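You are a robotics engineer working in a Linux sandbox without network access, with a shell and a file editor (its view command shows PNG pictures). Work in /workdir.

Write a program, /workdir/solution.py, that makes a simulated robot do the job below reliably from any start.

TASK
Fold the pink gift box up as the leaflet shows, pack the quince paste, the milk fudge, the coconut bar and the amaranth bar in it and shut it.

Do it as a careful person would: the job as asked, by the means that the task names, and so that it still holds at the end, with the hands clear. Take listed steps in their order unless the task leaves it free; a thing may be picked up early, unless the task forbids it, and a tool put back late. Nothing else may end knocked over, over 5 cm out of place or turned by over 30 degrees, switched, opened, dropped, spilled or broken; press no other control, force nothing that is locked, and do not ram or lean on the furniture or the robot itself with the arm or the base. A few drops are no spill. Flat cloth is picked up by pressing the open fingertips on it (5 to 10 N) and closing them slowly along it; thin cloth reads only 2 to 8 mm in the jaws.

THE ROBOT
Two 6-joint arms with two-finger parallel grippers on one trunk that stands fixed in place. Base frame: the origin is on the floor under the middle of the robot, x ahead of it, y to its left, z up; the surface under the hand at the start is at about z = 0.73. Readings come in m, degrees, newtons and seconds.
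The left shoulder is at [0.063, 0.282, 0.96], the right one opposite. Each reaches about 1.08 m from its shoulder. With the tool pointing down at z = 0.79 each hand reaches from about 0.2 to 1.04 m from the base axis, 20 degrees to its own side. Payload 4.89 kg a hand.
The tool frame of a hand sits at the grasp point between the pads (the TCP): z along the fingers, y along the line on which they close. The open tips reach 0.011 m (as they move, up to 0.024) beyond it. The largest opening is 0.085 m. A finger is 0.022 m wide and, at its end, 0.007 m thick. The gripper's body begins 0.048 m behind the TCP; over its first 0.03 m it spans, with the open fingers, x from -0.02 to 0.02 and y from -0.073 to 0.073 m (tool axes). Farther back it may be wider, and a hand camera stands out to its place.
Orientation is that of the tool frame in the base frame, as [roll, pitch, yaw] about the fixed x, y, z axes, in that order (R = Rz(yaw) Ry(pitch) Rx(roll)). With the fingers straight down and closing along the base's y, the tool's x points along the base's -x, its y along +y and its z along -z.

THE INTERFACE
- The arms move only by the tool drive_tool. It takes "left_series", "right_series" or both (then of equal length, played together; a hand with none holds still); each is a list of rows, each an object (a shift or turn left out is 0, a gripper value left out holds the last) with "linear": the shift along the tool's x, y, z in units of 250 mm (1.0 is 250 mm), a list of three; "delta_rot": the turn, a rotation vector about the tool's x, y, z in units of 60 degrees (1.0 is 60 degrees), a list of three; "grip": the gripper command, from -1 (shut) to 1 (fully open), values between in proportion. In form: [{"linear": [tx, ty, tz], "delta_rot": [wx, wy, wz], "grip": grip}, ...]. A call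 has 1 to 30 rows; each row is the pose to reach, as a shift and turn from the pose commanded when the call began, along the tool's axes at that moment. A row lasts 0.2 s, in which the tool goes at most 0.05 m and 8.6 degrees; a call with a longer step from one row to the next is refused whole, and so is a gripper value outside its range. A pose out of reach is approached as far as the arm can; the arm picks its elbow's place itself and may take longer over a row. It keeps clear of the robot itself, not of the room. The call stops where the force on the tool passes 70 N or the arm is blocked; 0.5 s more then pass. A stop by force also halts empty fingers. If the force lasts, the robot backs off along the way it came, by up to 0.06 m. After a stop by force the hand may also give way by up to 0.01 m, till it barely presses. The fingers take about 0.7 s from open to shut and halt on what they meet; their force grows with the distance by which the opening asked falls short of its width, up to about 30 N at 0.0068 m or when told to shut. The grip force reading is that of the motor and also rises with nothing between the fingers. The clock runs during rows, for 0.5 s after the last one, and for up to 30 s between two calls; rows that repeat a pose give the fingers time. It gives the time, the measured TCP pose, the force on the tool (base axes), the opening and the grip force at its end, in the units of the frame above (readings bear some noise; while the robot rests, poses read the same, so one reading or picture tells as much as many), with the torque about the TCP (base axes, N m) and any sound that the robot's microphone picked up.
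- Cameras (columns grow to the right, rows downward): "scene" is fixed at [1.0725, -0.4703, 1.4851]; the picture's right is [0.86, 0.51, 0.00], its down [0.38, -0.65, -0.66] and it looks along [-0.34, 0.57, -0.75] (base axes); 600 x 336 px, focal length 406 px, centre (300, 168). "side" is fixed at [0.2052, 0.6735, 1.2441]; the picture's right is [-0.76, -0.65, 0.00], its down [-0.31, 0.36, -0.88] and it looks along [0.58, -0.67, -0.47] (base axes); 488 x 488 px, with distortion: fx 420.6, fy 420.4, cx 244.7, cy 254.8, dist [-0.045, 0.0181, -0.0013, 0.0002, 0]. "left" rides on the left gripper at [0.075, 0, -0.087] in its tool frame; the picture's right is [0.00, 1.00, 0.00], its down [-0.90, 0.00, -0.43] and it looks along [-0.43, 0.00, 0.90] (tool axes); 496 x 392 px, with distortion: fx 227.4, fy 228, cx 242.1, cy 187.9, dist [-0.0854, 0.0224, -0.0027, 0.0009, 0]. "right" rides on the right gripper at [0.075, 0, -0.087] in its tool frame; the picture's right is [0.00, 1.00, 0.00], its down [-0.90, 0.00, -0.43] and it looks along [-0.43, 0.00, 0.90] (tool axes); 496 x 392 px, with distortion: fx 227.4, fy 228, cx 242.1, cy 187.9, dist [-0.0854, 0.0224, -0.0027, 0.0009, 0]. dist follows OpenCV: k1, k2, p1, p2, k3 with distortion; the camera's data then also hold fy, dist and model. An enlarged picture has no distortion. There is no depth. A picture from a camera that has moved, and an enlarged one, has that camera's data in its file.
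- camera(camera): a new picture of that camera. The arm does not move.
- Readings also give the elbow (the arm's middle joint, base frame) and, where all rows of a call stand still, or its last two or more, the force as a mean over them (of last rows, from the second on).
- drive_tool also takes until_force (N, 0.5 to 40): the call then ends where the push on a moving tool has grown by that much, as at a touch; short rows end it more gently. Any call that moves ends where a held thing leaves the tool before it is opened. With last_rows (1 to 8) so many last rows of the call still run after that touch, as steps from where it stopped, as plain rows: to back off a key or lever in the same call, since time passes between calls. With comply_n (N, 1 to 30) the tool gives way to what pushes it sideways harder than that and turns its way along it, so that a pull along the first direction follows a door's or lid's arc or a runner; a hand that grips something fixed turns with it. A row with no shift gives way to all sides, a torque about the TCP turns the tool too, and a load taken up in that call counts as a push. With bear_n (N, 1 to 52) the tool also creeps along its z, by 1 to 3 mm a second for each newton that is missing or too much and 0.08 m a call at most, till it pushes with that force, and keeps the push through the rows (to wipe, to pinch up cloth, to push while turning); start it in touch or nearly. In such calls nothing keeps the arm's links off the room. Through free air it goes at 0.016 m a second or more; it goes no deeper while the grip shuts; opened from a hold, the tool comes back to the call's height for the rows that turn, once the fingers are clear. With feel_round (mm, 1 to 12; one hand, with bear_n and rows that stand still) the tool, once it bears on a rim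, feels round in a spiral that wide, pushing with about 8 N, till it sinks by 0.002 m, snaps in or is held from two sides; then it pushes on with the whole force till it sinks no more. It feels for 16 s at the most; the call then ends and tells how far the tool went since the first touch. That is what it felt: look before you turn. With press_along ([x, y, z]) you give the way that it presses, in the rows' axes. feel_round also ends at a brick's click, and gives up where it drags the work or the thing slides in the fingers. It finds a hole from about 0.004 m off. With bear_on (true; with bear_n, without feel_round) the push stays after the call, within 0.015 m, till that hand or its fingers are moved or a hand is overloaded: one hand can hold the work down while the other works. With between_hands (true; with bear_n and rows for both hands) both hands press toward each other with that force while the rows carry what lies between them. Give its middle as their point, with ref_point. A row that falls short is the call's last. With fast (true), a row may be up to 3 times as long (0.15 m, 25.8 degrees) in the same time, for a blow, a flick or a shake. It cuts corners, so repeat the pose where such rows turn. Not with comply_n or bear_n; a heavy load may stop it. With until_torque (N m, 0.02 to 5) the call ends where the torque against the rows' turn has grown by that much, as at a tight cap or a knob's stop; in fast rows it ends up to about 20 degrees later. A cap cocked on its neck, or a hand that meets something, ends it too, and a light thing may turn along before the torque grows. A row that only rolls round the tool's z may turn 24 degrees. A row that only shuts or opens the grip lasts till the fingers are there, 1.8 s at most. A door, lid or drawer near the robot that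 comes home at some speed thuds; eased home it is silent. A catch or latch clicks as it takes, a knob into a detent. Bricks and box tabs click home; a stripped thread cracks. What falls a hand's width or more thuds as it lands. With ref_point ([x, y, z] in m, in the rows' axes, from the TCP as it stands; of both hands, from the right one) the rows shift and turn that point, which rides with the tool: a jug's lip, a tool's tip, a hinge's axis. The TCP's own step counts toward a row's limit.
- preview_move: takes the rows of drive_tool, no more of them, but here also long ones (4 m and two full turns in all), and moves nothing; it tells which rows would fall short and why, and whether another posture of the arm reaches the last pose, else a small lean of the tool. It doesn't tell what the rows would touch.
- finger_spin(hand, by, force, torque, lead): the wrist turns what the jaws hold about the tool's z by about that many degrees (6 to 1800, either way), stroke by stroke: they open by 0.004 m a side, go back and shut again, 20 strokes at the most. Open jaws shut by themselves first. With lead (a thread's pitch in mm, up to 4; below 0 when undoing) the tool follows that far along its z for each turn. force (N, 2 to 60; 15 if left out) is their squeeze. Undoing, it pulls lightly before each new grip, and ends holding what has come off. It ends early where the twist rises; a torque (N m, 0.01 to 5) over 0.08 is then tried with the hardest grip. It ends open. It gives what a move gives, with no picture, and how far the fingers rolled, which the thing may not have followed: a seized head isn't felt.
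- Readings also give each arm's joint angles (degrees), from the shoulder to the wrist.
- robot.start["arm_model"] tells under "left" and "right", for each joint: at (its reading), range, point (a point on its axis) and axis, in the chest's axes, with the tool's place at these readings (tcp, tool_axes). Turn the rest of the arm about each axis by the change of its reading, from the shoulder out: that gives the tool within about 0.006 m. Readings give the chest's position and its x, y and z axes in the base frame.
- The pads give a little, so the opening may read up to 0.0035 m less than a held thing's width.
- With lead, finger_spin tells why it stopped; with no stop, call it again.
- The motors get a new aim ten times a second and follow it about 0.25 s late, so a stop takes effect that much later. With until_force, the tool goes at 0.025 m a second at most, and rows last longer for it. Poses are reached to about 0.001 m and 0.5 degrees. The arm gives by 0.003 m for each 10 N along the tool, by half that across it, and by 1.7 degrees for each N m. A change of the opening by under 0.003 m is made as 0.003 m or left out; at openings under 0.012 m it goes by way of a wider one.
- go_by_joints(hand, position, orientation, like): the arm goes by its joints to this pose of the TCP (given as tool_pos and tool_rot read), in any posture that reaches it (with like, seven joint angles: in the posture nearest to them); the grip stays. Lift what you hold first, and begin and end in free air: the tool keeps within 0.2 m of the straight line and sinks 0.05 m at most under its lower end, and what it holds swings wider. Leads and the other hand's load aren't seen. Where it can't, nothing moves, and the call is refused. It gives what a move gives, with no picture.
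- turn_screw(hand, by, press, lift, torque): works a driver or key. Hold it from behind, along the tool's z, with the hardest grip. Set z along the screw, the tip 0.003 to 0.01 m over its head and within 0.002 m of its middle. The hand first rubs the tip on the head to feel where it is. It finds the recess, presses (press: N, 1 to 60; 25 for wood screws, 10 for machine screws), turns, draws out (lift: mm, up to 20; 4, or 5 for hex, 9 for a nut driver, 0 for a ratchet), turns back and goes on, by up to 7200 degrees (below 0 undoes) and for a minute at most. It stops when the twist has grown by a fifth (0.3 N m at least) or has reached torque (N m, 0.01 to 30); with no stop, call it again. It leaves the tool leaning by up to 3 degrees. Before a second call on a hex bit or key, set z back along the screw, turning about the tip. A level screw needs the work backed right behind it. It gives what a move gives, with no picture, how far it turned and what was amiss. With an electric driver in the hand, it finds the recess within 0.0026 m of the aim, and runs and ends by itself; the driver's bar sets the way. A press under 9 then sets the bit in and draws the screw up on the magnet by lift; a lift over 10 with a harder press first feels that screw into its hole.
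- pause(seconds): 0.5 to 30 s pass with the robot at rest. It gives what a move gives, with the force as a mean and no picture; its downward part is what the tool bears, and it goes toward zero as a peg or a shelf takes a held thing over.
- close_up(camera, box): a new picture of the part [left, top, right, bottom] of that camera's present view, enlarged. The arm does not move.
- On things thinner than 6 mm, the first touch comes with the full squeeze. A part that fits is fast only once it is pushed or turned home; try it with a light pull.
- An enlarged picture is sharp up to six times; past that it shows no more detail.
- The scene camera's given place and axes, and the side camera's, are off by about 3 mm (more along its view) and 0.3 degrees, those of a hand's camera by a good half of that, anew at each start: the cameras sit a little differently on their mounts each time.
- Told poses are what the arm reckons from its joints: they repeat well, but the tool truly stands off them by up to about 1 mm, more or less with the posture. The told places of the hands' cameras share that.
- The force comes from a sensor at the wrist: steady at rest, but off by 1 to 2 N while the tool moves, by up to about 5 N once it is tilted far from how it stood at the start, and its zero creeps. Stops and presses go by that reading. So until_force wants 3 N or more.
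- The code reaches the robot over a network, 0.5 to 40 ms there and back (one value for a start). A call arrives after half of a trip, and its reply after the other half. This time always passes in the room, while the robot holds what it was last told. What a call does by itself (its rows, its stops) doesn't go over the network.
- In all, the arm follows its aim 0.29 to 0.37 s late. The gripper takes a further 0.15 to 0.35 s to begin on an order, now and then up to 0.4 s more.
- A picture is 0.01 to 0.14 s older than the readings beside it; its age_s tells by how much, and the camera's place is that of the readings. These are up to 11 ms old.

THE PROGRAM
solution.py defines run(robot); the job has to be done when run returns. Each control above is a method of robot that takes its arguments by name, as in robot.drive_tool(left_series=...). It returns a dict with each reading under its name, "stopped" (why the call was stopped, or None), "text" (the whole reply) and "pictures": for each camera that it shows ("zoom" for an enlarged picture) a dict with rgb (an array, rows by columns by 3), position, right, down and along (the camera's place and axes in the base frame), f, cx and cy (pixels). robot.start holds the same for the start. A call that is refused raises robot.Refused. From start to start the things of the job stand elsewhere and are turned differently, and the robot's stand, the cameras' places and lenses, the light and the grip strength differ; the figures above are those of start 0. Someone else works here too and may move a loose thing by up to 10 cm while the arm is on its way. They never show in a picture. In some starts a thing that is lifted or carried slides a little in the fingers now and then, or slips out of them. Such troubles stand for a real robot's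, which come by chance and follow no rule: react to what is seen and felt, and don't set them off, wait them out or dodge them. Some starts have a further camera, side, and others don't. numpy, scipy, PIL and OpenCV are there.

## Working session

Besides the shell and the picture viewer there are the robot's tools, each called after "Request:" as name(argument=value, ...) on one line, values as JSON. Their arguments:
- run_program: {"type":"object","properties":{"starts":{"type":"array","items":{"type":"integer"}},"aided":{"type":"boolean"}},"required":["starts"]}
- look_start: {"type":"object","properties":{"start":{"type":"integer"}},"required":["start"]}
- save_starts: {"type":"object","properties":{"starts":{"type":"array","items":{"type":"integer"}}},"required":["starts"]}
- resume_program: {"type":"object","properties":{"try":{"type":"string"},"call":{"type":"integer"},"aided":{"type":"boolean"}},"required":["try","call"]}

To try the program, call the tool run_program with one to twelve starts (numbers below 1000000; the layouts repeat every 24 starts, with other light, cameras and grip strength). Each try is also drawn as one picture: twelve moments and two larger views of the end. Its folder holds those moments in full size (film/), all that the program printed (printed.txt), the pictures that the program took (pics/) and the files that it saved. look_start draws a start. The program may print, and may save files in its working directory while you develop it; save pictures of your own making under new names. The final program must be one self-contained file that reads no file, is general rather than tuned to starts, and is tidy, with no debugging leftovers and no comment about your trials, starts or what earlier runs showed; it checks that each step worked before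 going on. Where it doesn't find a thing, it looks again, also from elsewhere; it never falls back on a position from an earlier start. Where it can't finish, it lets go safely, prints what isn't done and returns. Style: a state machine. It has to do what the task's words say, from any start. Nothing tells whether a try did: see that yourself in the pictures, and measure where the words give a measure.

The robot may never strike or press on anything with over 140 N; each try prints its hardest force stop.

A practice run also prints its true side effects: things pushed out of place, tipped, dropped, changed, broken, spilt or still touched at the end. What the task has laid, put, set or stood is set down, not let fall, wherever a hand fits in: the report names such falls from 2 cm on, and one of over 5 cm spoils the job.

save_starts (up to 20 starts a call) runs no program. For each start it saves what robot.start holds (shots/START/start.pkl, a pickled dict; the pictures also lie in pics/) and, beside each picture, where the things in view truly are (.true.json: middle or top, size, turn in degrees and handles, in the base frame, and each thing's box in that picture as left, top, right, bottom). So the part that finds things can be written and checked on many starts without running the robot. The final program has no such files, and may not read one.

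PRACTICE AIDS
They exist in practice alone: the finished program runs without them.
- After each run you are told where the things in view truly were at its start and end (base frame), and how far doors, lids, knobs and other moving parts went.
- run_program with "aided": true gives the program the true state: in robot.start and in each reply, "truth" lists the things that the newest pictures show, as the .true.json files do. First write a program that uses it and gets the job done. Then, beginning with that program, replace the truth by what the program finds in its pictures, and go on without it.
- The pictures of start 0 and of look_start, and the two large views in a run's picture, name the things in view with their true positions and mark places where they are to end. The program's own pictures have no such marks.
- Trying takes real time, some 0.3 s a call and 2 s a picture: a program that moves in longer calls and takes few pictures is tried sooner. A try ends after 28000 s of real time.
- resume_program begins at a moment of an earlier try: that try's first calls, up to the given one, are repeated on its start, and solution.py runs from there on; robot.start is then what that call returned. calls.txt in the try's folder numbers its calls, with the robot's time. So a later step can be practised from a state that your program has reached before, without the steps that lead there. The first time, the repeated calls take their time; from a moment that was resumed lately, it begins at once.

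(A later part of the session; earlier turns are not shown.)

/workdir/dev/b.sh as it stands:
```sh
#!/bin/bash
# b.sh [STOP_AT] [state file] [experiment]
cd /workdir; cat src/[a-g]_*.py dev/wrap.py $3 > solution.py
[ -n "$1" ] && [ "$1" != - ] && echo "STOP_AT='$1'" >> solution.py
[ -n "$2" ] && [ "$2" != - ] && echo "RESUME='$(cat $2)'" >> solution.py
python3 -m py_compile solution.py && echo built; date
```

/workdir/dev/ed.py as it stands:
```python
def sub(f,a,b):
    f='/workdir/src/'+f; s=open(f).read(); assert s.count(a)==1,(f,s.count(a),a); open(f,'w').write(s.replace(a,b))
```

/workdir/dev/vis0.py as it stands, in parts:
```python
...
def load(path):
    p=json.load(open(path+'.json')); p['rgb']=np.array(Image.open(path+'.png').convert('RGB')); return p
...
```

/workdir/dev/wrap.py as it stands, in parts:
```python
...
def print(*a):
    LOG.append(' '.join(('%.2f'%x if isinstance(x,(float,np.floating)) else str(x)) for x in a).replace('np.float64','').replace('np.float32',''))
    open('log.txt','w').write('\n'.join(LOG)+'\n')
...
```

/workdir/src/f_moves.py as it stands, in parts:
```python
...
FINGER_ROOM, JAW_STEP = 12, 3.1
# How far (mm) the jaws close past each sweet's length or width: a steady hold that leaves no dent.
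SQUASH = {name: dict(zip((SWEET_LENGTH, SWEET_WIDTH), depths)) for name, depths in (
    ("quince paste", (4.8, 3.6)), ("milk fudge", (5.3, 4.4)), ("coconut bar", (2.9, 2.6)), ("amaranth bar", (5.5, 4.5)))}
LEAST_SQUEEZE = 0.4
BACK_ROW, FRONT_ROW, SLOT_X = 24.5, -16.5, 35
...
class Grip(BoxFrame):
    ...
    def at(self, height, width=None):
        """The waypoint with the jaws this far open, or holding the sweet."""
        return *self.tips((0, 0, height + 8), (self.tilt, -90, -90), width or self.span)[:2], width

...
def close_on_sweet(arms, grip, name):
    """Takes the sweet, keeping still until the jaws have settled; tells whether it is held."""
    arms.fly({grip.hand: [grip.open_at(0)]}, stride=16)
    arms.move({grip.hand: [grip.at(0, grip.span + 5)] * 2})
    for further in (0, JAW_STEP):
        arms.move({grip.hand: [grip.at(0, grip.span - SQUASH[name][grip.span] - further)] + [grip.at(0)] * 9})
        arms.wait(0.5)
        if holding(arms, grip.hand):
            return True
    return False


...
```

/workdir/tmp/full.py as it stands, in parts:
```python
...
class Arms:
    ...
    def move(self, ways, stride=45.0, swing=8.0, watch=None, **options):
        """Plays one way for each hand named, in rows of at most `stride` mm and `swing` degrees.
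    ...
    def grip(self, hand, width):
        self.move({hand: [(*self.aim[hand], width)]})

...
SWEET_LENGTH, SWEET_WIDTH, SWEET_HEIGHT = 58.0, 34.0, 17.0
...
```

```bash
cd /workdir && cat src/d_scene.py src/e_folds.py
```

```text
class Table:
    """The table round the blank: its near edge and where its top is bare."""

    def __init__(self, views, grid, box):
        self.grid = grid
        card = grown(grid.paint(folded(box, {}, OUTLINES).values()), 4)
        strangeness = np.min([self._strangeness([view for view in views if view.hand == hand], box, card)
                              for hand in HANDS], 0)
        self.edge = self._near_edge(np.where(card, np.nan, strangeness))
        self.behind_edge = self.inland(np.dstack([grid.x, grid.y])) > 0
        bare = strangeness < 0.09
        parts = cv2.connectedComponents(np.uint8(~grown(~grown(bare | card, 3), 3) & self.behind_edge))[1]
        self.bare = parts == np.bincount(parts[card & self.behind_edge]).argmax()

    def _strangeness(self, views, box, card):
        """How far each cell's tint is from that of the table next to the blank. Warm or cool light counts for less."""
        photo = cv2.medianBlur(np.nan_to_num(blend([self.grid.photo(view, box.origin[2]) for view in views]), nan=9.0), 5)
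        ring = grown(card, 20) & ~card & (photo[..., 2] < 9)
        if ring.sum() < 500:
            return np.full(card.shape, 9.0)
        redder, yellower, _ = cv2.split(photo - np.median(photo[ring], 0))
        return np.hypot(np.maximum(redder, -0.45 * redder), yellower - 0.7 * redder)

    def _near_edge(self, strangeness):
        """The line x = slope * y + offset along which the table's colour begins."""
        window = np.lib.stride_tricks.sliding_window_view(np.minimum(strangeness, 0.15), 8, 0)
        step = np.nan_to_num(window[..., :4].mean(-1) - window[..., 4:].mean(-1)) * (strangeness[:-7] < 3)
        rows = np.indices(step.shape)[0]
        best = (-math.inf,)
        for slope in np.arange(-0.2, 0.2, 0.002):
            votes = np.bincount(np.int32(rows - slope * self.grid.y[:-7] / self.grid.step + 200.5).ravel(), step.ravel())
            best = max(best, (votes.max(), slope, self.grid.low[0] + (votes.argmax() - 196.5) * self.grid.step))
        return best[1:]

    def inland(self, points):
        """How far (mm) base-frame points lie behind the near edge."""
        return (points[..., 0] - np.polyval(self.edge, points[..., 1])) * 1000

    def open_ground(self):
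        """Where something of a sweet's size has mostly bare table round it."""
        distance = np.hypot(*(np.indices((49, 49)) - 24)) * self.grid.step
        return self.behind_edge & (filtered(np.float32(self.bare | ~self.behind_edge), abs(distance - 0.041) < 0.006) > 0.55)


SWEET_LENGTH, SWEET_WIDTH, SWEET_HEIGHT = 58.0, 34.0, 17.0
# How much redder and yellower each sweet's ends are than its paper band, in the order of packing.
TINTS = {"quince paste": (0.68, 0.36), "milk fudge": (0.30, 0.42), "coconut bar": (0.21, 0.99), "amaranth bar": (0.12, 0.32)}
SWEET_EDGE = edge_points(rectangle(-29, 29, -17, 17))[0]


class Sweet(BoxFrame):
    """A sweet lying flat: X runs along it."""

    def __init__(self, origin, yaw, score=0.0, tint=None):
        super().__init__(origin, yaw)
        self.score, self.tint = score, tint

    def outline(self):
        return self.to_base(SWEET_EDGE)


def search_sweets(views, grid, yaws, count, allowed=True, near=None):
    """The best matches for a pale band between two warm-coloured ends.

    From close to a place `near`, the sides show as well and make a sweet look broader."""
    photo = np.full((*grid.x.shape, 3), np.nan, np.float32)
    nearest = np.full(grid.x.shape, np.inf)
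    for view in views:
        part = grid.photo(view, TABLE_HEIGHT + SWEET_HEIGHT / 2000)
        distance = np.hypot(grid.x - view.position[0], grid.y - view.position[1]) + ~(part[..., 2] > DARK)
        better = np.isfinite(part[..., 0]) & (distance < nearest)
        photo[better], nearest[better] = part[better], distance[better]
    seen = np.isfinite(nearest) & allowed
    redness, yellowness, brightness = cv2.split(np.nan_to_num(photo))
    warmth = yellowness + 0.15 * redness
    sight = UP if near is None else views[0].position - near
    reach = round(0.052 / grid.step)
    cells = np.dstack(np.indices((2 * reach + 1,) * 2) - reach) * grid.step * 1000
    scores = []
    for yaw in yaws:
        along, across = (cells @ heading(yaw + quarter)[:2] for quarter in (0, 90))
        skew, side_skew = (sight @ heading(yaw + quarter) / sight[2] * SWEET_HEIGHT / 2 for quarter in (0, 90))
        long, wide = SWEET_LENGTH / 2 + abs(skew), SWEET_WIDTH / 2 + abs(side_skew)

        def share(value, low, high):
            return np.clip(np.minimum(value - low, high - value) / (grid.step * 1000) + 0.5, 0, 1)

        band = share(along + skew, -12, 12) * share(across, -wide, wide)
        pale, dull = filtered(brightness - warmth, band), filtered(warmth, band)
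        cues = []
        for way in (1, -1):
            end = share(way * along, 12 - way * skew, long) * share(across, -wide, wide)
            beyond = share(way * along, 12 - way * skew, long + 7) * share(across, -wide - 7, wide + 7) - end
            flank = share(along + skew, -12, 12) * share(way * across, wide, wide + 7)
            warm = filtered(warmth, end)
            cues += [warm - dull, warm - filtered(warmth, beyond), pale - filtered(brightness - warmth, end),
                     filtered(brightness, band) - filtered(brightness, flank) + 0.1]
        scores.append(np.prod(np.maximum(cues, 0), 0) ** (1 / len(cues)))
    score, angle = np.max(scores, 0) * seen, np.argmax(scores, 0)
    sweets = []
    for _ in range(count):
        cell = np.unravel_index(score.argmax(), score.shape)
        sweet = Sweet((*grid.place(cell), TABLE_HEIGHT), yaws[angle[cell]], score[cell])
        if sweet.score < 0.25:
            break
        ends, band = (grid.paint(sweet.to_base([(x, y, 0) for x, y in rectangle(*span, -12, 12)]) for span in spans)
                      for spans in (((16, 25), (-25, -16)), ((-9, 9),)))
        sweet.tint = (np.nanmedian(photo[ends], 0) - np.nanmedian(photo[band], 0))[:2]
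        score[grown(grid.paint([sweet.outline()]), 0.015 / grid.step)] = 0
        sweets.append(sweet)
    return sweets


def confirm_sweet(view, sweet):
    """The exact pose of a sweet that lies about where it is thought to; None if it does not."""
    grid = Grid(sweet.origin - 0.07, sweet.origin + 0.07, 0.001)
    close = np.hypot(grid.x - sweet.origin[0], grid.y - sweet.origin[1]) < 0.016
    found = search_sweets([view], grid, sweet.yaw + np.arange(-15, 16, 3), 1, close, sweet.origin)
    return found[0] if found else None


def named(sweets, names):
    """Gives each sweet the name that suits its tint."""
    order = min(permutations(names, len(sweets)),
                key=lambda order: sum(np.sum((sweet.tint - TINTS[name]) ** 2) for name, sweet in zip(order, sweets)))
    return dict(zip(order, sweets))


# The motions that fold the card. Each takes the box's frame as its working hand sees it. A crease keeps only
# about three fifths of its bend, so free panels are bent far over and held there while the card sets.
SETTING_TIME = 5
TIPPING_LEAN, UNDER_LEAN, BASE_LEAN = (46, -110, -110), (52, 5, -90), (25, 180, -90)
PINCH_LEAN, PINCH_X = (28, 180, 180), -32
FLAP_LEAN, FLAP_X = (14, 180, 180), -22
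UPRIGHT, WALL_Y = (0, 0, -90), -6
BACKING_LEAN = (44, 127, 112)
WAY_BEHIND = (((-200, 50, 150), (30, 165, 170)), ((-135, 92, 70), (44, 135, 120)), ((-15, 80, 40), BACKING_LEAN))
# Back wall's angle, lid's angle, place along the lid, X, the hand's lean and its gap from the card.
LID_LIFT = ((10, 7, 121, 61, (52, 5, -90), 10), (18, 14, 121, 61, (52, 8, -90), 10), (27, 21, 121, 60, (52, 15, -90), 9),
            (36, 28, 120, 59, (52, 25, -90), 7), (45, 35, 118, 58, (52, 38, -90), 4), (55, 42, 115, 58, (52, 50, -90), 0),
            (60, 35, 70, 58, (52, 55, -90), 0), (68, 26, 25, 58, (52, 55, -90), 0), (78, 22, 3, 58, (52, 55, -90), 0))
# A panel's angle and the hand's lean at it.
BACK_EAR_LEANS = ((-20, 52, 45, -105), (0, 52, 30, -118), (20, 52, 15, -118), (40, 51, -3, -118), (60, 45, -20, -112),
                  (80, 38, -25, -105), (120, 38, -30, -105), (160, 34, -40, -95))
WING_LEANS = ((-30, 50, 40, -90), (0, 50, 30, -90), (60, 50, -10, -90), (110, 50, -40, -90), (150, 50, -60, -90))


def lean_at(angle, leans):
    angles, *columns = zip(*leans)
    return [np.interp(angle, angles, column) for column in columns]


def press_base(arms, box, x=-40, y=2, lean=BASE_LEAN):
    """The holding hand presses the base on the table, and goes on pressing."""
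    arms.fly({box.holder: [box.corner((x, y, 22), lean), box.corner((x, y, 6), lean)]})
    arms.bear(box.holder, 25, stay=True)


def release_base(arms, box):
    arms.lift_off(box.holder)
    arms.fly({box.holder: [box.tips((-90, 0, 110), BASE_LEAN)]})


def behind_lid(box, wall, lid, along, x, lean, gap=0):
    """The waypoint that touches the lid (along > 0) or the back wall from outside, `along` mm from their hinge."""
    angle = wall + lid if along > 0 else wall
    push = np.array([0, -sin(angle), cos(angle)])
    point = np.array([x, HALF_DEPTH + WALL * cos(wall) + along * cos(angle), CARD / 2 + WALL * sin(wall) + along * sin(angle)])
    return box.corner(point - push * (CARD / 2 + gap), lean, push + (-0.05, 0, 0))


def under_lid(box, point):
    return box.corner(point, UNDER_LEAN, (-0.3, 0, 1))


def approach_blank(arms, box):
    arms.fly({box.holder: [box.corner((-20, -65, z), TIPPING_LEAN) for z in (90, 10)],
              box.worker: [under_lid(box, (130, 228, 120)), under_lid(box, (100, 228, 22))]})


def lift_lid(arms, box):
    """Tips the blank over the table's edge so that a finger gets under the lid, and lifts it with the back wall."""
    arms.move({box.holder: [box.corner((-20, -64, -11), TIPPING_LEAN)]}, stride=5)
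    arms.fly({box.worker: [under_lid(box, (62, 226, 19))]}, stride=20)
    arms.move({box.holder: [box.corner((-20, -65, 10), TIPPING_LEAN)]}, stride=8)
    press_base(arms, box, -20, -8, TIPPING_LEAN)
    arms.move({box.worker: [behind_lid(box, *station) for station in LID_LIFT]}, stride=30)


def go_behind_lid(arms, box, wall, lid, along):
    arms.fly({box.worker: [box.tips((180, 130, 90), (50, 40, -90)), behind_lid(box, wall, lid, along, 55, (52, 52, -90), 10)]})


def set_back_wall(arms, box):
    def at(angle, gap=0):
        lean = lean_at(angle, ((100, 52, 55, -90), (105, 52, 55, -85), (145, 42, 55, -45)))
        return behind_lid(box, angle, 0, -8, np.interp(angle, (90, 150), (56, 50)), lean, gap)

    arms.move({box.worker: [at(angle) for angle in (90, 105, 120, 135, 147, 158)]}, stride=30)
    arms.wait(SETTING_TIME)
    arms.fly({box.worker: [at(135), at(115), at(95), at(80, 12), box.tips((140, 115, 95), (45, 40, -90))]}, stride=30)


def set_front_wall(arms, box):
    def at(angle):
        push = np.array([0, sin(angle), cos(angle)])
        point = np.array([35, -HALF_DEPTH - 42 * cos(angle), CARD / 2 + 42 * sin(angle)]) - push * CARD / 2
        return box.corner(point, (np.interp(angle, (90, 150), (35, 12)), -70, -70), push if angle > 40 else (0, 1, 0.3))

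    lean = (35, -70, -70)
    arms.fly({box.worker: [box.corner((100, -150, 100), lean), box.corner((35, -125, -25), lean, (0, 1, 0.3))]})
    arms.move({box.worker: [at(angle) for angle in (-35, -20, 0, 15, 30, 45, 60, 75, 90, 105, 120, 135, 146, 156)]}, stride=20)
    arms.wait(SETTING_TIME)
    arms.fly({box.worker: [at(135), at(115), at(95), at(75), box.tips((70, -90, 100), lean)]}, stride=25)


def pinching(box, x, y, z, lean):
    """The waypoint that shuts the jaws on upright card."""
    return *box.tips((x, y, z), lean, 2)[:2], 0


def pinch(arms, hand, waypoint, what):
    arms.move({hand: [waypoint] * 3})
    if arms.width(hand) < CARD / 2:
        raise Setback(f"the fingers missed the {what}")


def pinch_front_wall(arms, box):
    arms.fly({box.holder: [box.tips((PINCH_X + dx, y, z), PINCH_LEAN, 30)
                           for dx, y, z in ((-70, -60, 130), (-19, -56, 66), (0, -56, 30))]})
    pinch(arms, box.holder, pinching(box, PINCH_X, -HALF_DEPTH, 30, PINCH_LEAN), "front wall")


def release_front_wall(arms, box):
    arms.grip(box.holder, 24)
    arms.fly({box.holder: [box.tips((PINCH_X - 19, -55, 66), PINCH_LEAN, 24), box.tips((-150, -60, 125), PINCH_LEAN, 24)]})


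def slide_box(arms, box):
    """Slides the box, held by its front wall, to this pose."""
    arms.move({box.holder: [pinching(box, PINCH_X, -HALF_DEPTH, 30, PINCH_LEAN)]}, stride=15, swing=4)


def on_ear(box, end, angle, lean, height=7):
    push = np.array([-sin(angle), -end * cos(angle), 0])
    z = height - tip_corners(attitude(*lean), 0)[:, 2].min()
    point = np.array([HALF_WIDTH + 32 * cos(angle), end * (HALF_DEPTH - 32 * sin(angle)), z])
    return box.touching(point - push * CARD / 2, lean, push)


def set_front_ear(arms, box):
    def at(angle, height=7):
        return on_ear(box, -1, angle, (18, angle - 90, -90), height)

    arms.fly({box.worker: [at(-45, 75), at(-45)]})
    arms.move({box.worker: [at(angle) for angle in np.linspace(-45, 160, 12)]}, stride=30)
    arms.wait(SETTING_TIME)
    arms.fly({box.worker: [at(135), at(110), at(90), at(72), at(72, 80)]}, stride=30)


def set_back_ear(arms, box):
    def at(angle):
        return on_ear(box, 1, angle, lean_at(angle, BACK_EAR_LEANS))

    arms.fly({box.worker: [box.tips((190, 20, 100), (45, 20, -90)), box.tips((170, 95, 30), (52, 45, -105)), at(-40)]})
    arms.move({box.worker: [at(angle) for angle in np.linspace(-40, 160, 14)]}, stride=30)
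    arms.wait(SETTING_TIME)
    arms.fly({box.worker: [*map(at, (140, 120, 100, 85, 70)), box.tips((150, 0, 80), (40, -20, -100))]}, stride=30)


def nudge_upright(arms, box, forward):
    """Pushes the lid `forward` degrees, which stands it and the sagged back wall up again."""
    def at(wall, lid, gap=0):
        return behind_lid(box, wall, lid, 25, 55, (52, 50, -90), gap)

    go_behind_lid(arms, box, 75, -20, 25)
    arms.move({box.worker: [at(80, -16), at(92, -12), at(92, forward)]}, stride=8)
    arms.wait(3)
    arms.fly({box.worker: [at(80, -16, 6)]}, stride=8)
    arms.fly({box.worker: [box.tips((180, 130, 90), (50, 40, -90))]})


def inner_finger(box, point, lean, width):
    """The waypoint that puts at a point the tip of the finger nearer to the box's middle."""
    across = attitude(*lean)[:, 1]
    return box.tips(np.asarray(point) + across * np.sign(across[0]) * (width / 2 + 3.2), lean, width)


def wrap_side_wall(arms, box):
    """Lifts the side from below, lays it over the ears and turns the inner wall down beside them."""
    y = WALL_Y

    def lifting(angle):
        radius = np.interp(angle, (0, 60), (104, 92))
        point = (85.85 + radius * cos(angle) + 4 * sin(angle), np.interp(angle, (52, 90), (-41, y)),
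                 CARD / 2 + radius * sin(angle) - 4 * cos(angle))
        return inner_finger(box, point, (35, np.interp(angle, (25, 80), (-25, -10)), -90), np.interp(angle, (25, 70), (0, 54)))

    def laying(angle, along=40):
        point = (85.3 - along * sin(angle) + 3 * cos(angle), y, 52.8 + along * cos(angle) + 2 * sin(angle))
        return inner_finger(box, point, lean_at(angle, ((0, 35, -10, -90), (62, 20, 0, -90), (115, 3, 0, -90))), 54)

    arms.fly({box.worker: [inner_finger(box, point, (35, -25, -90), 0) for point in ((212, -41, 70), (207, -41, -13))]})
    arms.move({box.worker: [lifting(angle) for angle in (-5, 0, 12, 25, 34, 43, 52, 61, 70, 80, 90)]}, stride=20)
    arms.move({box.worker: [laying(angle) for angle in (10, 25, 40, 55, 70, 85)]}, stride=15)
    astride = [box.tips((87.5 - width / 2, y, z), UPRIGHT, width)
               for width, z in ((46, 26), (40, 22), (34, 16), (28, 10), (22, 8), (22, 8))]
    arms.move({box.worker: [laying(100, 43), laying(112, 46), inner_finger(box, (38, y, 28), UPRIGHT, 54), *astride]}, stride=6)


def straddle_side_wall(arms, box):
    arms.fly({box.worker: [box.tips((80, WALL_Y, z), UPRIGHT, 36) for z in (110, 70)]})
    arms.move({box.worker: [box.tips((80, WALL_Y, 20), UPRIGHT, 36), box.tips((78, WALL_Y, 8), UPRIGHT, 22)]}, stride=12)


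def squeeze_side_wall(arms, box):
    """Squeezes the inner wall against the outer one; returns the thickness of both."""
    arms.move({box.worker: [(*box.tips((82.5, WALL_Y, 8), UPRIGHT, 10)[:2], 0)] * 5})
    thickness = arms.width(box.worker)
    arms.move({box.worker: [box.tips((HALF_WIDTH, WALL_Y, 8), UPRIGHT, max(14, thickness + 6))] * 2})
    arms.fly({box.worker: [box.tips((HALF_WIDTH, WALL_Y, 62), UPRIGHT, max(14, thickness + 6))]}, stride=25)
    return thickness


def press_side_wall(arms, box, y):
    """Presses on the wall's top to drive its tabs into their slots."""
    arms.fly({box.worker: [box.tips((83, y, z), UPRIGHT) for z in (62, 58)]})
    arms.bear(box.worker, 15)
    arms.lift_off(box.worker)


def pinch_flap(arms, box):
    arms.fly({box.holder: [box.tips((FLAP_X + dx, y, z), FLAP_LEAN, 40)
                           for dx, y, z in ((-140, 10, 240), (-13, 55, 228), (0, 55, 172))]})
    pinch(arms, box.holder, pinching(box, FLAP_X, 54.5, 172, FLAP_LEAN), "flap")


def release_flap(arms, box):
    arms.grip(box.holder, 30)
    arms.fly({box.holder: [box.tips((FLAP_X - 13, 55, 228), FLAP_LEAN, 30), box.tips((-180, 10, 230), (25, 180, -130), 30)]})


def set_wing(arms, box):
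    def at(angle):
        lean, push = lean_at(angle, WING_LEANS), np.array([-sin(angle), -cos(angle), 0])
        return box.touching(np.array([77.8 + 30 * cos(angle), 54 - 30 * sin(angle), 116]) - push * CARD / 2, lean, push)

    arms.fly({box.worker: [box.tips((190, 20, 150), (45, 20, -90)), box.tips((170, 95, 125), (50, 40, -90)), at(-30)]})
    arms.move({box.worker: [at(angle) for angle in np.linspace(-30, 146, 12)]}, stride=30)
    arms.wait(SETTING_TIME)
    arms.fly({box.worker: [*map(at, (125, 100, 80, 65)), box.tips((170, 0, 130), (45, -10, -90))]}, stride=30)


def back_box(arms, box):
    """The holding hand stands behind the back wall, so that the box cannot slide away."""
    arms.fly({box.holder: [box.tips(*station) for station in WAY_BEHIND]})
    arms.fly({box.holder: [box.corner((0, 53.6, 36), BACKING_LEAN, (0, -1, 0))]}, stride=15)


def leave_back(arms, box):
    arms.fly({box.holder: [box.tips(*station) for station in WAY_BEHIND[::-1]]})


def set_flap(arms, box):
    """The hand that pinches the flap bends it forward about its crease, easing the lid back, and lets go."""
    position, axes, _ = pinching(box, FLAP_X, 54.5, 172, FLAP_LEAN)
    hinge, crease = box.to_base([(0, 54.5, RIM), (0, 54.5, RIM + LID)])

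    def at(angle, width=None, off=0.0):
        bend, ease = (turn(heading(box.yaw), part) for part in (angle, np.interp(angle, (66, 102), (0, -8))))
        return hinge + ease @ (crease - hinge + bend @ (position + UP * off - crease)), ease @ bend @ axes, width

    arms.move({box.holder: [at(angle) for angle in np.linspace(0, 102, 9)]})
    arms.wait(SETTING_TIME)
    arms.move({box.holder: [at(angle) for angle in (90, 78, 66)]})
    arms.grip(box.holder, 30)
    arms.fly({box.holder: [at(66, 30, 0.05)]})


def tuck_flap(arms, box, lid, flap):
    """One finger draws the lid down by the flap; with the other on the lid, it steers the flap in behind the front wall."""
    def at(lid, flap, gap=0.0):
        down_flap, down_lid = np.array([0, -sin(lid + flap), cos(lid + flap)]), np.array([0, sin(lid), -cos(lid)])
        out = np.array([0, cos(lid + flap), sin(lid + flap)])
        on_flap = 29 * down_flap + out * CARD / 2
        from_lid = on_flap - np.array([0, cos(lid), sin(lid)]) * CARD / 2
        chord = down_lid * (from_lid @ down_lid + math.sqrt(38 ** 2 - np.cross(from_lid, down_lid)[0] ** 2)) - from_lid
        tilt = max(math.degrees(math.atan2(chord[2], chord[1])), 15 - lid / 4, 4)
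        across = np.array([0, cos(tilt), sin(tilt)])
        crease = np.array([0, HALF_DEPTH, RIM]) - LID * down_lid
        return box.tips(crease + on_flap + out * (gap + max(0, 6.5 * across @ out)) + 19 * across, (tilt, -90, 0), 38)

    arms.fly({box.worker: [at(lid, flap, 45), at(lid, flap, 8)]})
    drawing = ((3, 68), (15, 74), (30, 84), (45, 96))
    arms.move({box.worker: [at(max(lid, angle), bend) for angle, bend in drawing]}, stride=12)
    steering = ((55, 111), (61, 119), (65, 117), (69, 110))
    arms.move({box.worker: [at(max(lid, angle), bend) for angle, bend in steering]}, stride=5)


def press_lid(arms, box):
    """The back finger takes the lid over and presses it home."""
    def at(lid, tilt):
        out, across = np.array([0, cos(lid), sin(lid)]), np.array([0, cos(tilt), sin(tilt)])
        point = np.array([0, HALF_DEPTH - 73 * sin(lid), RIM + 73 * cos(lid)])
        return box.tips(point + out * (CARD / 2 + max(0, -6.5 * across @ out)) - 19 * across, (tilt, -90, 0), 38)

    arms.move({box.worker: [at(*station) for station in ((71, 20), (75, 8), (81, -4), (87, -10), (91.5, -12))]}, stride=8)
    arms.wait(SETTING_TIME)
    arms.fly({box.worker: [arms.raised(box.worker, 120)]})
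```

```bash
cd /workdir && python3 - <<'P'
import json,glob,numpy as np
D=[]
for f in sorted(glob.glob('runs/069_start*/data.json')):
    E=json.load(open(f))
    for d in E: d['ev']=bool(d['e']) or (d['dent'] or 0)>1.0; d['start']=f.split('/')[1][9:]
    D+=E
S=[d for d in D if d['S']>24]
print(sorted({(d['start'],d['S']) for d in D}))
for dep in (4.5,5.5,6.5,7.5):
  for z in (-1.5,2):
    print(dep,z,' | '.join(f"pre{p}: {sum(d['ev'] for d in E)}/{len(E)} "+str([round(d['dent'] or 0,1) for d in E if d['ev']]) for p in (1.5,5,14) for E in [[d for d in S if d['depth']==dep and d['z']==z and d['pre']==p]]), 'F',np.round(np.percentile([d['f2'] for d in S if d['depth']==dep and d['z']==z],[5,50,95]),1))
for s in sorted({d['start'] for d in D}):
    E=[d for d in D if d['start']==s]
    print(s,E[0]['S'],[ (dep,round(float(np.median([d['f2'] for d in E if d['depth']==dep] or [0])),1),round(float(np.median([d['size']-d['w2'] for d in E if d['depth']==dep] or [0])),1)) for dep in (4.5,5.5,6.5,7.5)],'size end',round(E[-1]['size'],1),len(E))
P
```

```text
[('13', 33.2), ('15', 32.5), ('16', 16.3), ('20', 28.5), ('21', 20.8), ('22', 27.2), ('23', 34.7), ('9', 20.4)]
4.5 -1.5 pre1.5: 1/6 [4.2] | pre5: 0/3 [] | pre14: 0/4 [] F [2.4 5.9 7.5]
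4.5 2 pre1.5: 0/6 [] | pre5: 6/13 [1.3, 3.0, 3.1, 2.5, 1.8, 0.7] | pre14: 5/11 [3.6, 4.3, 2.6, 5.0, 4.2] F [0.1 5.2 9.7]
5.5 -1.5 pre1.5: 0/8 [] | pre5: 0/7 [] | pre14: 1/9 [5.5] F [ 5.7  7.9 11.3]
5.5 2 pre1.5: 1/13 [5.8] | pre5: 0/10 [] | pre14: 1/15 [0.9] F [ 5.7  7.7 10.2]
6.5 -1.5 pre1.5: 1/11 [1.4] | pre5: 0/7 [] | pre14: 0/6 [] F [ 6.9 11.  12.6]
6.5 2 pre1.5: 0/7 [] | pre5: 0/12 [] | pre14: 0/2 [] F [ 8.1  9.6 12.2]
7.5 -1.5 pre1.5: 0/8 [] | pre5: 1/9 [1.6] | pre14: 1/9 [2.0] F [ 9.1 11.9 16.4]
7.5 2 pre1.5: 0/7 [] | pre5: 1/8 [2.7] | pre14: 1/9 [1.4] F [ 7.8 12.1 16. ]
13 33.2 [(4.5, 5.3, 2.7), (5.5, 7.1, 3.2), (6.5, 9.1, 3.7), (7.5, 11.1, 4.0)] size end 50.4 72
15 32.5 [(4.5, 5.1, 3.1), (5.5, 6.5, 3.5), (6.5, 8.9, 4.0), (7.5, 9.7, 5.2)] size end 48.8 21
16 16.3 [(4.5, 5.3, 1.9), (5.5, 6.7, 2.3), (6.5, 8.0, 3.0), (7.5, 9.8, 3.2)] size end 57.6 72
20 28.5 [(4.5, 5.1, 3.2), (5.5, 6.7, 3.3), (6.5, 11.0, 3.6), (7.5, 0.0, 0.0)] size end 47.8 14
21 20.8 [(4.5, 6.8, 2.0), (5.5, 9.0, 2.4), (6.5, 11.0, 3.2), (7.5, 13.9, 3.3)] size end 57.1 72
22 27.2 [(4.5, 5.5, 2.6), (5.5, 8.2, 3.2), (6.5, 11.7, 3.9), (7.5, 15.1, 4.3)] size end 47.1 27
23 34.7 [(4.5, 5.5, 2.5), (5.5, 8.5, 2.9), (6.5, 11.8, 3.8), (7.5, 15.3, 3.9)] size end 47.8 66
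9 20.4 [(4.5, 5.1, 2.5), (5.5, 6.7, 3.0), (6.5, 8.6, 3.8), (7.5, 10.8, 4.1)] size end 58.0 72
```

```bash
cd /workdir && python3 - <<'P'
import sys; sys.path.insert(0,'dev')
from ed import sub
sub('f_moves.py','''SQUASH = {name: dict(zip((SWEET_LENGTH, SWEET_WIDTH), depths)) for name, depths in (
    ("quince paste", (4.8, 3.6)), ("milk fudge", (5.3, 4.4)), ("coconut bar", (2.9, 2.6)), ("amaranth bar", (5.5, 4.5)))}
''','''SQUASH = {"quince paste": {SWEET_LENGTH: 4.8, SWEET_WIDTH: 3.6}, "milk fudge": {SWEET_LENGTH: 6.5, SWEET_WIDTH: 4.5},
          "coconut bar": {SWEET_LENGTH: 2.9, SWEET_WIDTH: 2.6}, "amaranth bar": {SWEET_LENGTH: 6.5, SWEET_WIDTH: 4.8}}
''')
sub('f_moves.py','''    arms.move({grip.hand: [grip.at(0, grip.span + 5)] * 2})
    for further in (0, JAW_STEP):
        arms.move({grip.hand: [grip.at(0, grip.span - SQUASH[name][grip.span] - further)] + [grip.at(0)] * 9})
''','''    position, axes, _ = grip.at(0)
    arms.move({grip.hand: [(position, axes, grip.span + 4)] * 3})
    for further in (0, JAW_STEP):
        arms.move({grip.hand: [(position, axes, grip.span - SQUASH[name][grip.span] - further)] * 12})
''')
P
dev/b.sh
```

```text
built
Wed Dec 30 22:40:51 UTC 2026
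```

Request:
run_program(starts=[13,15,20,22,23,30,31,32,33,34], aided=true)

```text
start 13: the program ran to its end; ended at 595 s after 362 calls; force stops 0; side effects: none; picture: runs/070_start13/film.png
truly, at the start (base frame, m): pink gift box middle [0.726, -0.032, 0.731], turned -68.0 degrees; quince paste middle [0.704, 0.214, 0.739], turned 148.0 degrees; pink gift box inside top [0.73, -0.03, 0.732], turned -68.0 degrees; milk fudge middle [0.743, -0.29, 0.739], turned 158.0 degrees; coconut bar middle [0.645, -0.258, 0.739], turned 111.0 degrees; amaranth bar middle [0.705, 0.318, 0.739], turned 65.0 degrees; brass wing nut middle [0.79, 0.397, 0.83], turned -90.0 degrees; mill bridge middle [0.79, 0.461, 0.819], turned -90.0 degrees; brass wing nut middle [0.79, 0.525, 0.83], turned -90.0 degrees; pink gift box right front ear middle [0.694, -0.16, 0.731], turned to -0.0 degrees (shut 90.0, open 0.0); new grinding disc middle [0.87, 0.321, 0.742], turned -90.0 degrees; pink gift box left inner wall middle [0.663, 0.124, 0.731], turned to 0.0 degrees (shut 90.0, open 0.0); pink gift box right inner wall middle [0.79, -0.187, 0.731], turned to 0.0 degrees (shut 90.0, open 0.0); pink gift box right wall top middle [0.779, -0.162, 0.731], turned to 0.0 degrees (shut 90.0, open 0.0); pink gift box right outer wall middle [0.769, -0.135, 0.731], turned to -0.0 degrees (shut 90.0, open 0.0); pink gift box left wall top middle [0.673, 0.098, 0.731], turned to 0.0 degrees (shut 90.0, open 0.0)
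truly, at the end (base frame, m): pink gift box middle [0.632, -0.021, 0.731], turned -89.0 degrees; quince paste middle [0.649, 0.019, 0.741], turned 90.0 degrees; pink gift box inside top [0.636, -0.021, 0.732], turned -89.0 degrees; milk fudge middle [0.65, -0.057, 0.741], turned 90.0 degrees; coconut bar middle [0.609, -0.062, 0.741], turned 90.0 degrees; amaranth bar middle [0.61, 0.015, 0.741], turned 91.0 degrees; pink gift box right wall top middle [0.632, -0.105, 0.783], turned to 91.0 degrees (shut 90.0, open 0.0); pink gift box left wall top middle [0.631, 0.062, 0.783], turned to 89.8 degrees (shut 90.0, open 0.0); pink gift box right back ear middle [0.662, -0.105, 0.755], turned to 89.5 degrees (shut 90.0, open 0.0); pink gift box right outer wall middle [0.632, -0.107, 0.757], turned to 89.5 degrees (shut 90.0, open 0.0); pink gift box right lid wing middle [0.63, -0.099, 0.764], turned to 88.5 degrees (shut 90.0, open 0.0); pink gift box right inner wall middle [0.632, -0.102, 0.757], turned to 88.5 degrees (shut 90.0, open 0.0); pink gift box left lid wing middle [0.629, 0.057, 0.764], turned to 87.8 degrees (shut 90.0, open 0.0); pink gift box left outer wall middle [0.631, 0.065, 0.757], turned to 89.5 degrees (shut 90.0, open 0.0); pink gift box right front ear middle [0.602, -0.105, 0.756], turned to 89.5 degrees (shut 90.0, open 0.0); pink gift box left inner wall middle [0.631, 0.06, 0.758], turned to 90.3 degrees (shut 90.0, open 0.0)
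truly, parts that move: pink gift box right front ear turns from 90 (shut) to 0 (open) degrees: -0 at the start, -26.7 to 162.1 on the way, 89.5 at the end; pink gift box left inner wall turns from 90 (shut) to 0 (open) degrees: 0 at the start, 0 to 103.1 on the way, 90.3 at the end; pink gift box right inner wall turns from 90 (shut) to 0 (open) degrees: 0 at the start, 0 to 108.2 on the way, 88.5 at the end; pink gift box right wall top turns from 90 (shut) to 0 (open) degrees: 0 at the start, -0.1 to 102.1 on the way, 91 at the end; pink gift box right outer wall turns from 90 (shut) to 0 (open) degrees: -0 at the start, -0 to 90.5 on the way, 89.5 at the end; pink gift box left wall top turns from 90 (shut) to 0 (open) degrees: 0 at the start, 0 to 103 on the way, 89.8 at the end; pink gift box left back ear turns from 90 (shut) to 0 (open) degrees: 0 at the start, -27.7 to 149.7 on the way, 89.5 at the end; pink gift box left lid wing turns from 90 (shut) to 0 (open) degrees: 0 at the start, 0 to 143.7 on the way, 87.8 at the end

start 15: the program ran to its end; ended at 652 s after 390 calls; force stops 0; side effects: none; picture: runs/070_start15/film.png
truly, at the start (base frame, m): pink gift box middle [0.798, -0.119, 0.731], turned -105.0 degrees; quince paste middle [0.783, 0.16, 0.739], turned 129.0 degrees; pink gift box inside top [0.802, -0.121, 0.732], turned -105.0 degrees; milk fudge middle [0.823, -0.366, 0.739], turned 136.0 degrees; coconut bar middle [0.961, -0.307, 0.74], turned -51.0 degrees; amaranth bar middle [0.955, 0.03, 0.739], turned 84.0 degrees; pink gift box right inner wall middle [0.753, -0.282, 0.731], turned to 0.0 degrees (shut 90.0, open 0.0); pink gift box right wall top middle [0.761, -0.255, 0.731], turned to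 0.0 degrees (shut 90.0, open 0.0); pink gift box right outer wall middle [0.768, -0.227, 0.731], turned to 0.0 degrees (shut 90.0, open 0.0); pink gift box right front ear middle [0.695, -0.202, 0.731], turned to -0.0 degrees (shut 90.0, open 0.0); pink gift box right back ear middle [0.845, -0.243, 0.731], turned to 0.0 degrees (shut 90.0, open 0.0); brass wing nut middle [0.84, 0.297, 0.83], turned -90.0 degrees; mill bridge middle [0.84, 0.361, 0.819], turned -90.0 degrees; pink gift box right lid wing middle [0.926, -0.255, 0.731], turned to -0.0 degrees (shut 90.0, open 0.0); pink gift box front wall middle [0.722, -0.099, 0.731], turned to -0.0 degrees (shut 90.0, open 0.0); brass wing nut middle [0.84, 0.425, 0.83], turned -90.0 degrees
truly, at the end (base frame, m): pink gift box middle [0.681, -0.089, 0.731], turned -91.0 degrees; quince paste middle [0.704, -0.048, 0.741], turned 87.0 degrees; pink gift box inside top [0.685, -0.089, 0.732], turned -91.0 degrees; milk fudge middle [0.7, -0.125, 0.741], turned 88.0 degrees; coconut bar middle [0.658, -0.128, 0.741], turned -93.0 degrees; amaranth bar middle [0.663, -0.05, 0.741], turned 88.0 degrees; pink gift box right wall top middle [0.68, -0.172, 0.783], turned to 90.4 degrees (shut 90.0, open 0.0); pink gift box left wall top middle [0.682, -0.005, 0.783], turned to 88.8 degrees (shut 90.0, open 0.0); pink gift box right back ear middle [0.71, -0.173, 0.755], turned to 89.5 degrees (shut 90.0, open 0.0); pink gift box right outer wall middle [0.68, -0.175, 0.757], turned to 89.5 degrees (shut 90.0, open 0.0); pink gift box right lid wing middle [0.679, -0.167, 0.763], turned to 88.0 degrees (shut 90.0, open 0.0); pink gift box right inner wall middle [0.68, -0.17, 0.757], turned to 89.6 degrees (shut 90.0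, open 0.0); pink gift box right front ear middle [0.65, -0.172, 0.756], turned to 89.5 degrees (shut 90.0, open 0.0); pink gift box left outer wall middle [0.682, -0.003, 0.757], turned to 89.5 degrees (shut 90.0, open 0.0); pink gift box left lid wing middle [0.68, -0.011, 0.763], turned to 88.8 degrees (shut 90.0, open 0.0); pink gift box left inner wall middle [0.682, -0.008, 0.758], turned to 90.4 degrees (shut 90.0, open 0.0)
truly, parts that move: pink gift box right inner wall turns from 90 (shut) to 0 (open) degrees: 0 at the start, 0 to 106.8 on the way, 89.6 at the end; pink gift box right wall top turns from 90 (shut) to 0 (open) degrees: 0 at the start, 0 to 102.8 on the way, 90.4 at the end; pink gift box right outer wall turns from 90 (shut) to 0 (open) degrees: 0 at the start, 0 to 90.5 on the way, 89.5 at the end; pink gift box right front ear turns from 90 (shut) to 0 (open) degrees: -0 at the start, -27.7 to 158.6 on the way, 89.5 at the end; pink gift box right back ear turns from 90 (shut) to 0 (open) degrees: 0 at the start, -28.5 to 150.6 on the way, 89.5 at the end; pink gift box right lid wing turns from 90 (shut) to 0 (open) degrees: -0 at the start, -0 to 145.2 on the way, 88 at the end; pink gift box front wall turns from 90 (shut) to 0 (open) degrees: -0 at the start, -0 to 150 on the way, 89.1 at the end; pink gift box left front ear turns from 90 (shut) to 0 (open) degrees: -0 at the start, -27.7 to 159.2 on the way, 89.5 at the end

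start 20: the program ran to its end; ended at 603 s after 371 calls; force stops 0; side effects: none; picture: runs/070_start20/film.png
truly, at the start (base frame, m): pink gift box middle [0.687, -0.026, 0.731], turned -67.0 degrees; quince paste middle [0.69, 0.252, 0.739], turned -162.0 degrees; pink gift box inside top [0.691, -0.024, 0.732], turned -67.0 degrees; milk fudge middle [0.715, -0.289, 0.739], turned 136.0 degrees; coconut bar middle [0.803, -0.253, 0.739], turned 172.0 degrees; amaranth bar middle [0.84, 0.209, 0.739], turned -30.0 degrees; brass wing nut middle [0.79, 0.397, 0.83], turned -90.0 degrees; pink gift box left inner wall middle [0.621, 0.129, 0.731], turned to 0.0 degrees (shut 90.0, open 0.0); pink gift box left wall top middle [0.632, 0.103, 0.731], turned to 0.0 degrees (shut 90.0, open 0.0); mill bridge middle [0.79, 0.461, 0.819], turned -90.0 degrees; pink gift box right front ear middle [0.657, -0.155, 0.731], turned to -0.0 degrees (shut 90.0, open 0.0); pink gift box left back ear middle [0.717, 0.103, 0.731], turned to 0.0 degrees (shut 90.0, open 0.0); pink gift box left outer wall middle [0.643, 0.077, 0.731], turned to -0.0 degrees (shut 90.0, open 0.0); pink gift box left lid wing middle [0.796, 0.126, 0.731], turned to 0.0 degrees (shut 90.0, open 0.0); pink gift box right inner wall middle [0.753, -0.181, 0.731], turned to 0.0 degrees (shut 90.0, open 0.0); pink gift box right wall top middle [0.742, -0.155, 0.731], turned to 0.0 degrees (shut 90.0, open 0.0)
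truly, at the end (base frame, m): pink gift box middle [0.634, -0.019, 0.731], turned -90.0 degrees; quince paste middle [0.655, 0.021, 0.741], turned -90.0 degrees; pink gift box inside top [0.638, -0.019, 0.732], turned -90.0 degrees; milk fudge middle [0.654, -0.054, 0.741], turned 91.0 degrees; coconut bar middle [0.612, -0.061, 0.741], turned -91.0 degrees; amaranth bar middle [0.614, 0.016, 0.741], turned -90.0 degrees; pink gift box right wall top middle [0.634, -0.103, 0.783], turned to 89.5 degrees (shut 90.0, open 0.0); pink gift box left wall top middle [0.635, 0.065, 0.783], turned to 92.0 degrees (shut 90.0, open 0.0); pink gift box right back ear middle [0.664, -0.103, 0.755], turned to 89.5 degrees (shut 90.0, open 0.0); pink gift box right outer wall middle [0.634, -0.105, 0.757], turned to 89.5 degrees (shut 90.0, open 0.0); pink gift box right lid wing middle [0.633, -0.097, 0.763], turned to 88.8 degrees (shut 90.0, open 0.0); pink gift box right inner wall middle [0.634, -0.1, 0.758], turned to 89.7 degrees (shut 90.0, open 0.0); pink gift box left lid wing middle [0.633, 0.059, 0.763], turned to 87.7 degrees (shut 90.0, open 0.0); pink gift box left outer wall middle [0.635, 0.067, 0.757], turned to 89.5 degrees (shut 90.0, open 0.0); pink gift box left inner wall middle [0.635, 0.062, 0.757], turned to 88.2 degrees (shut 90.0, open 0.0); pink gift box right front ear middle [0.604, -0.103, 0.756], turned to 89.5 degrees (shut 90.0, open 0.0)
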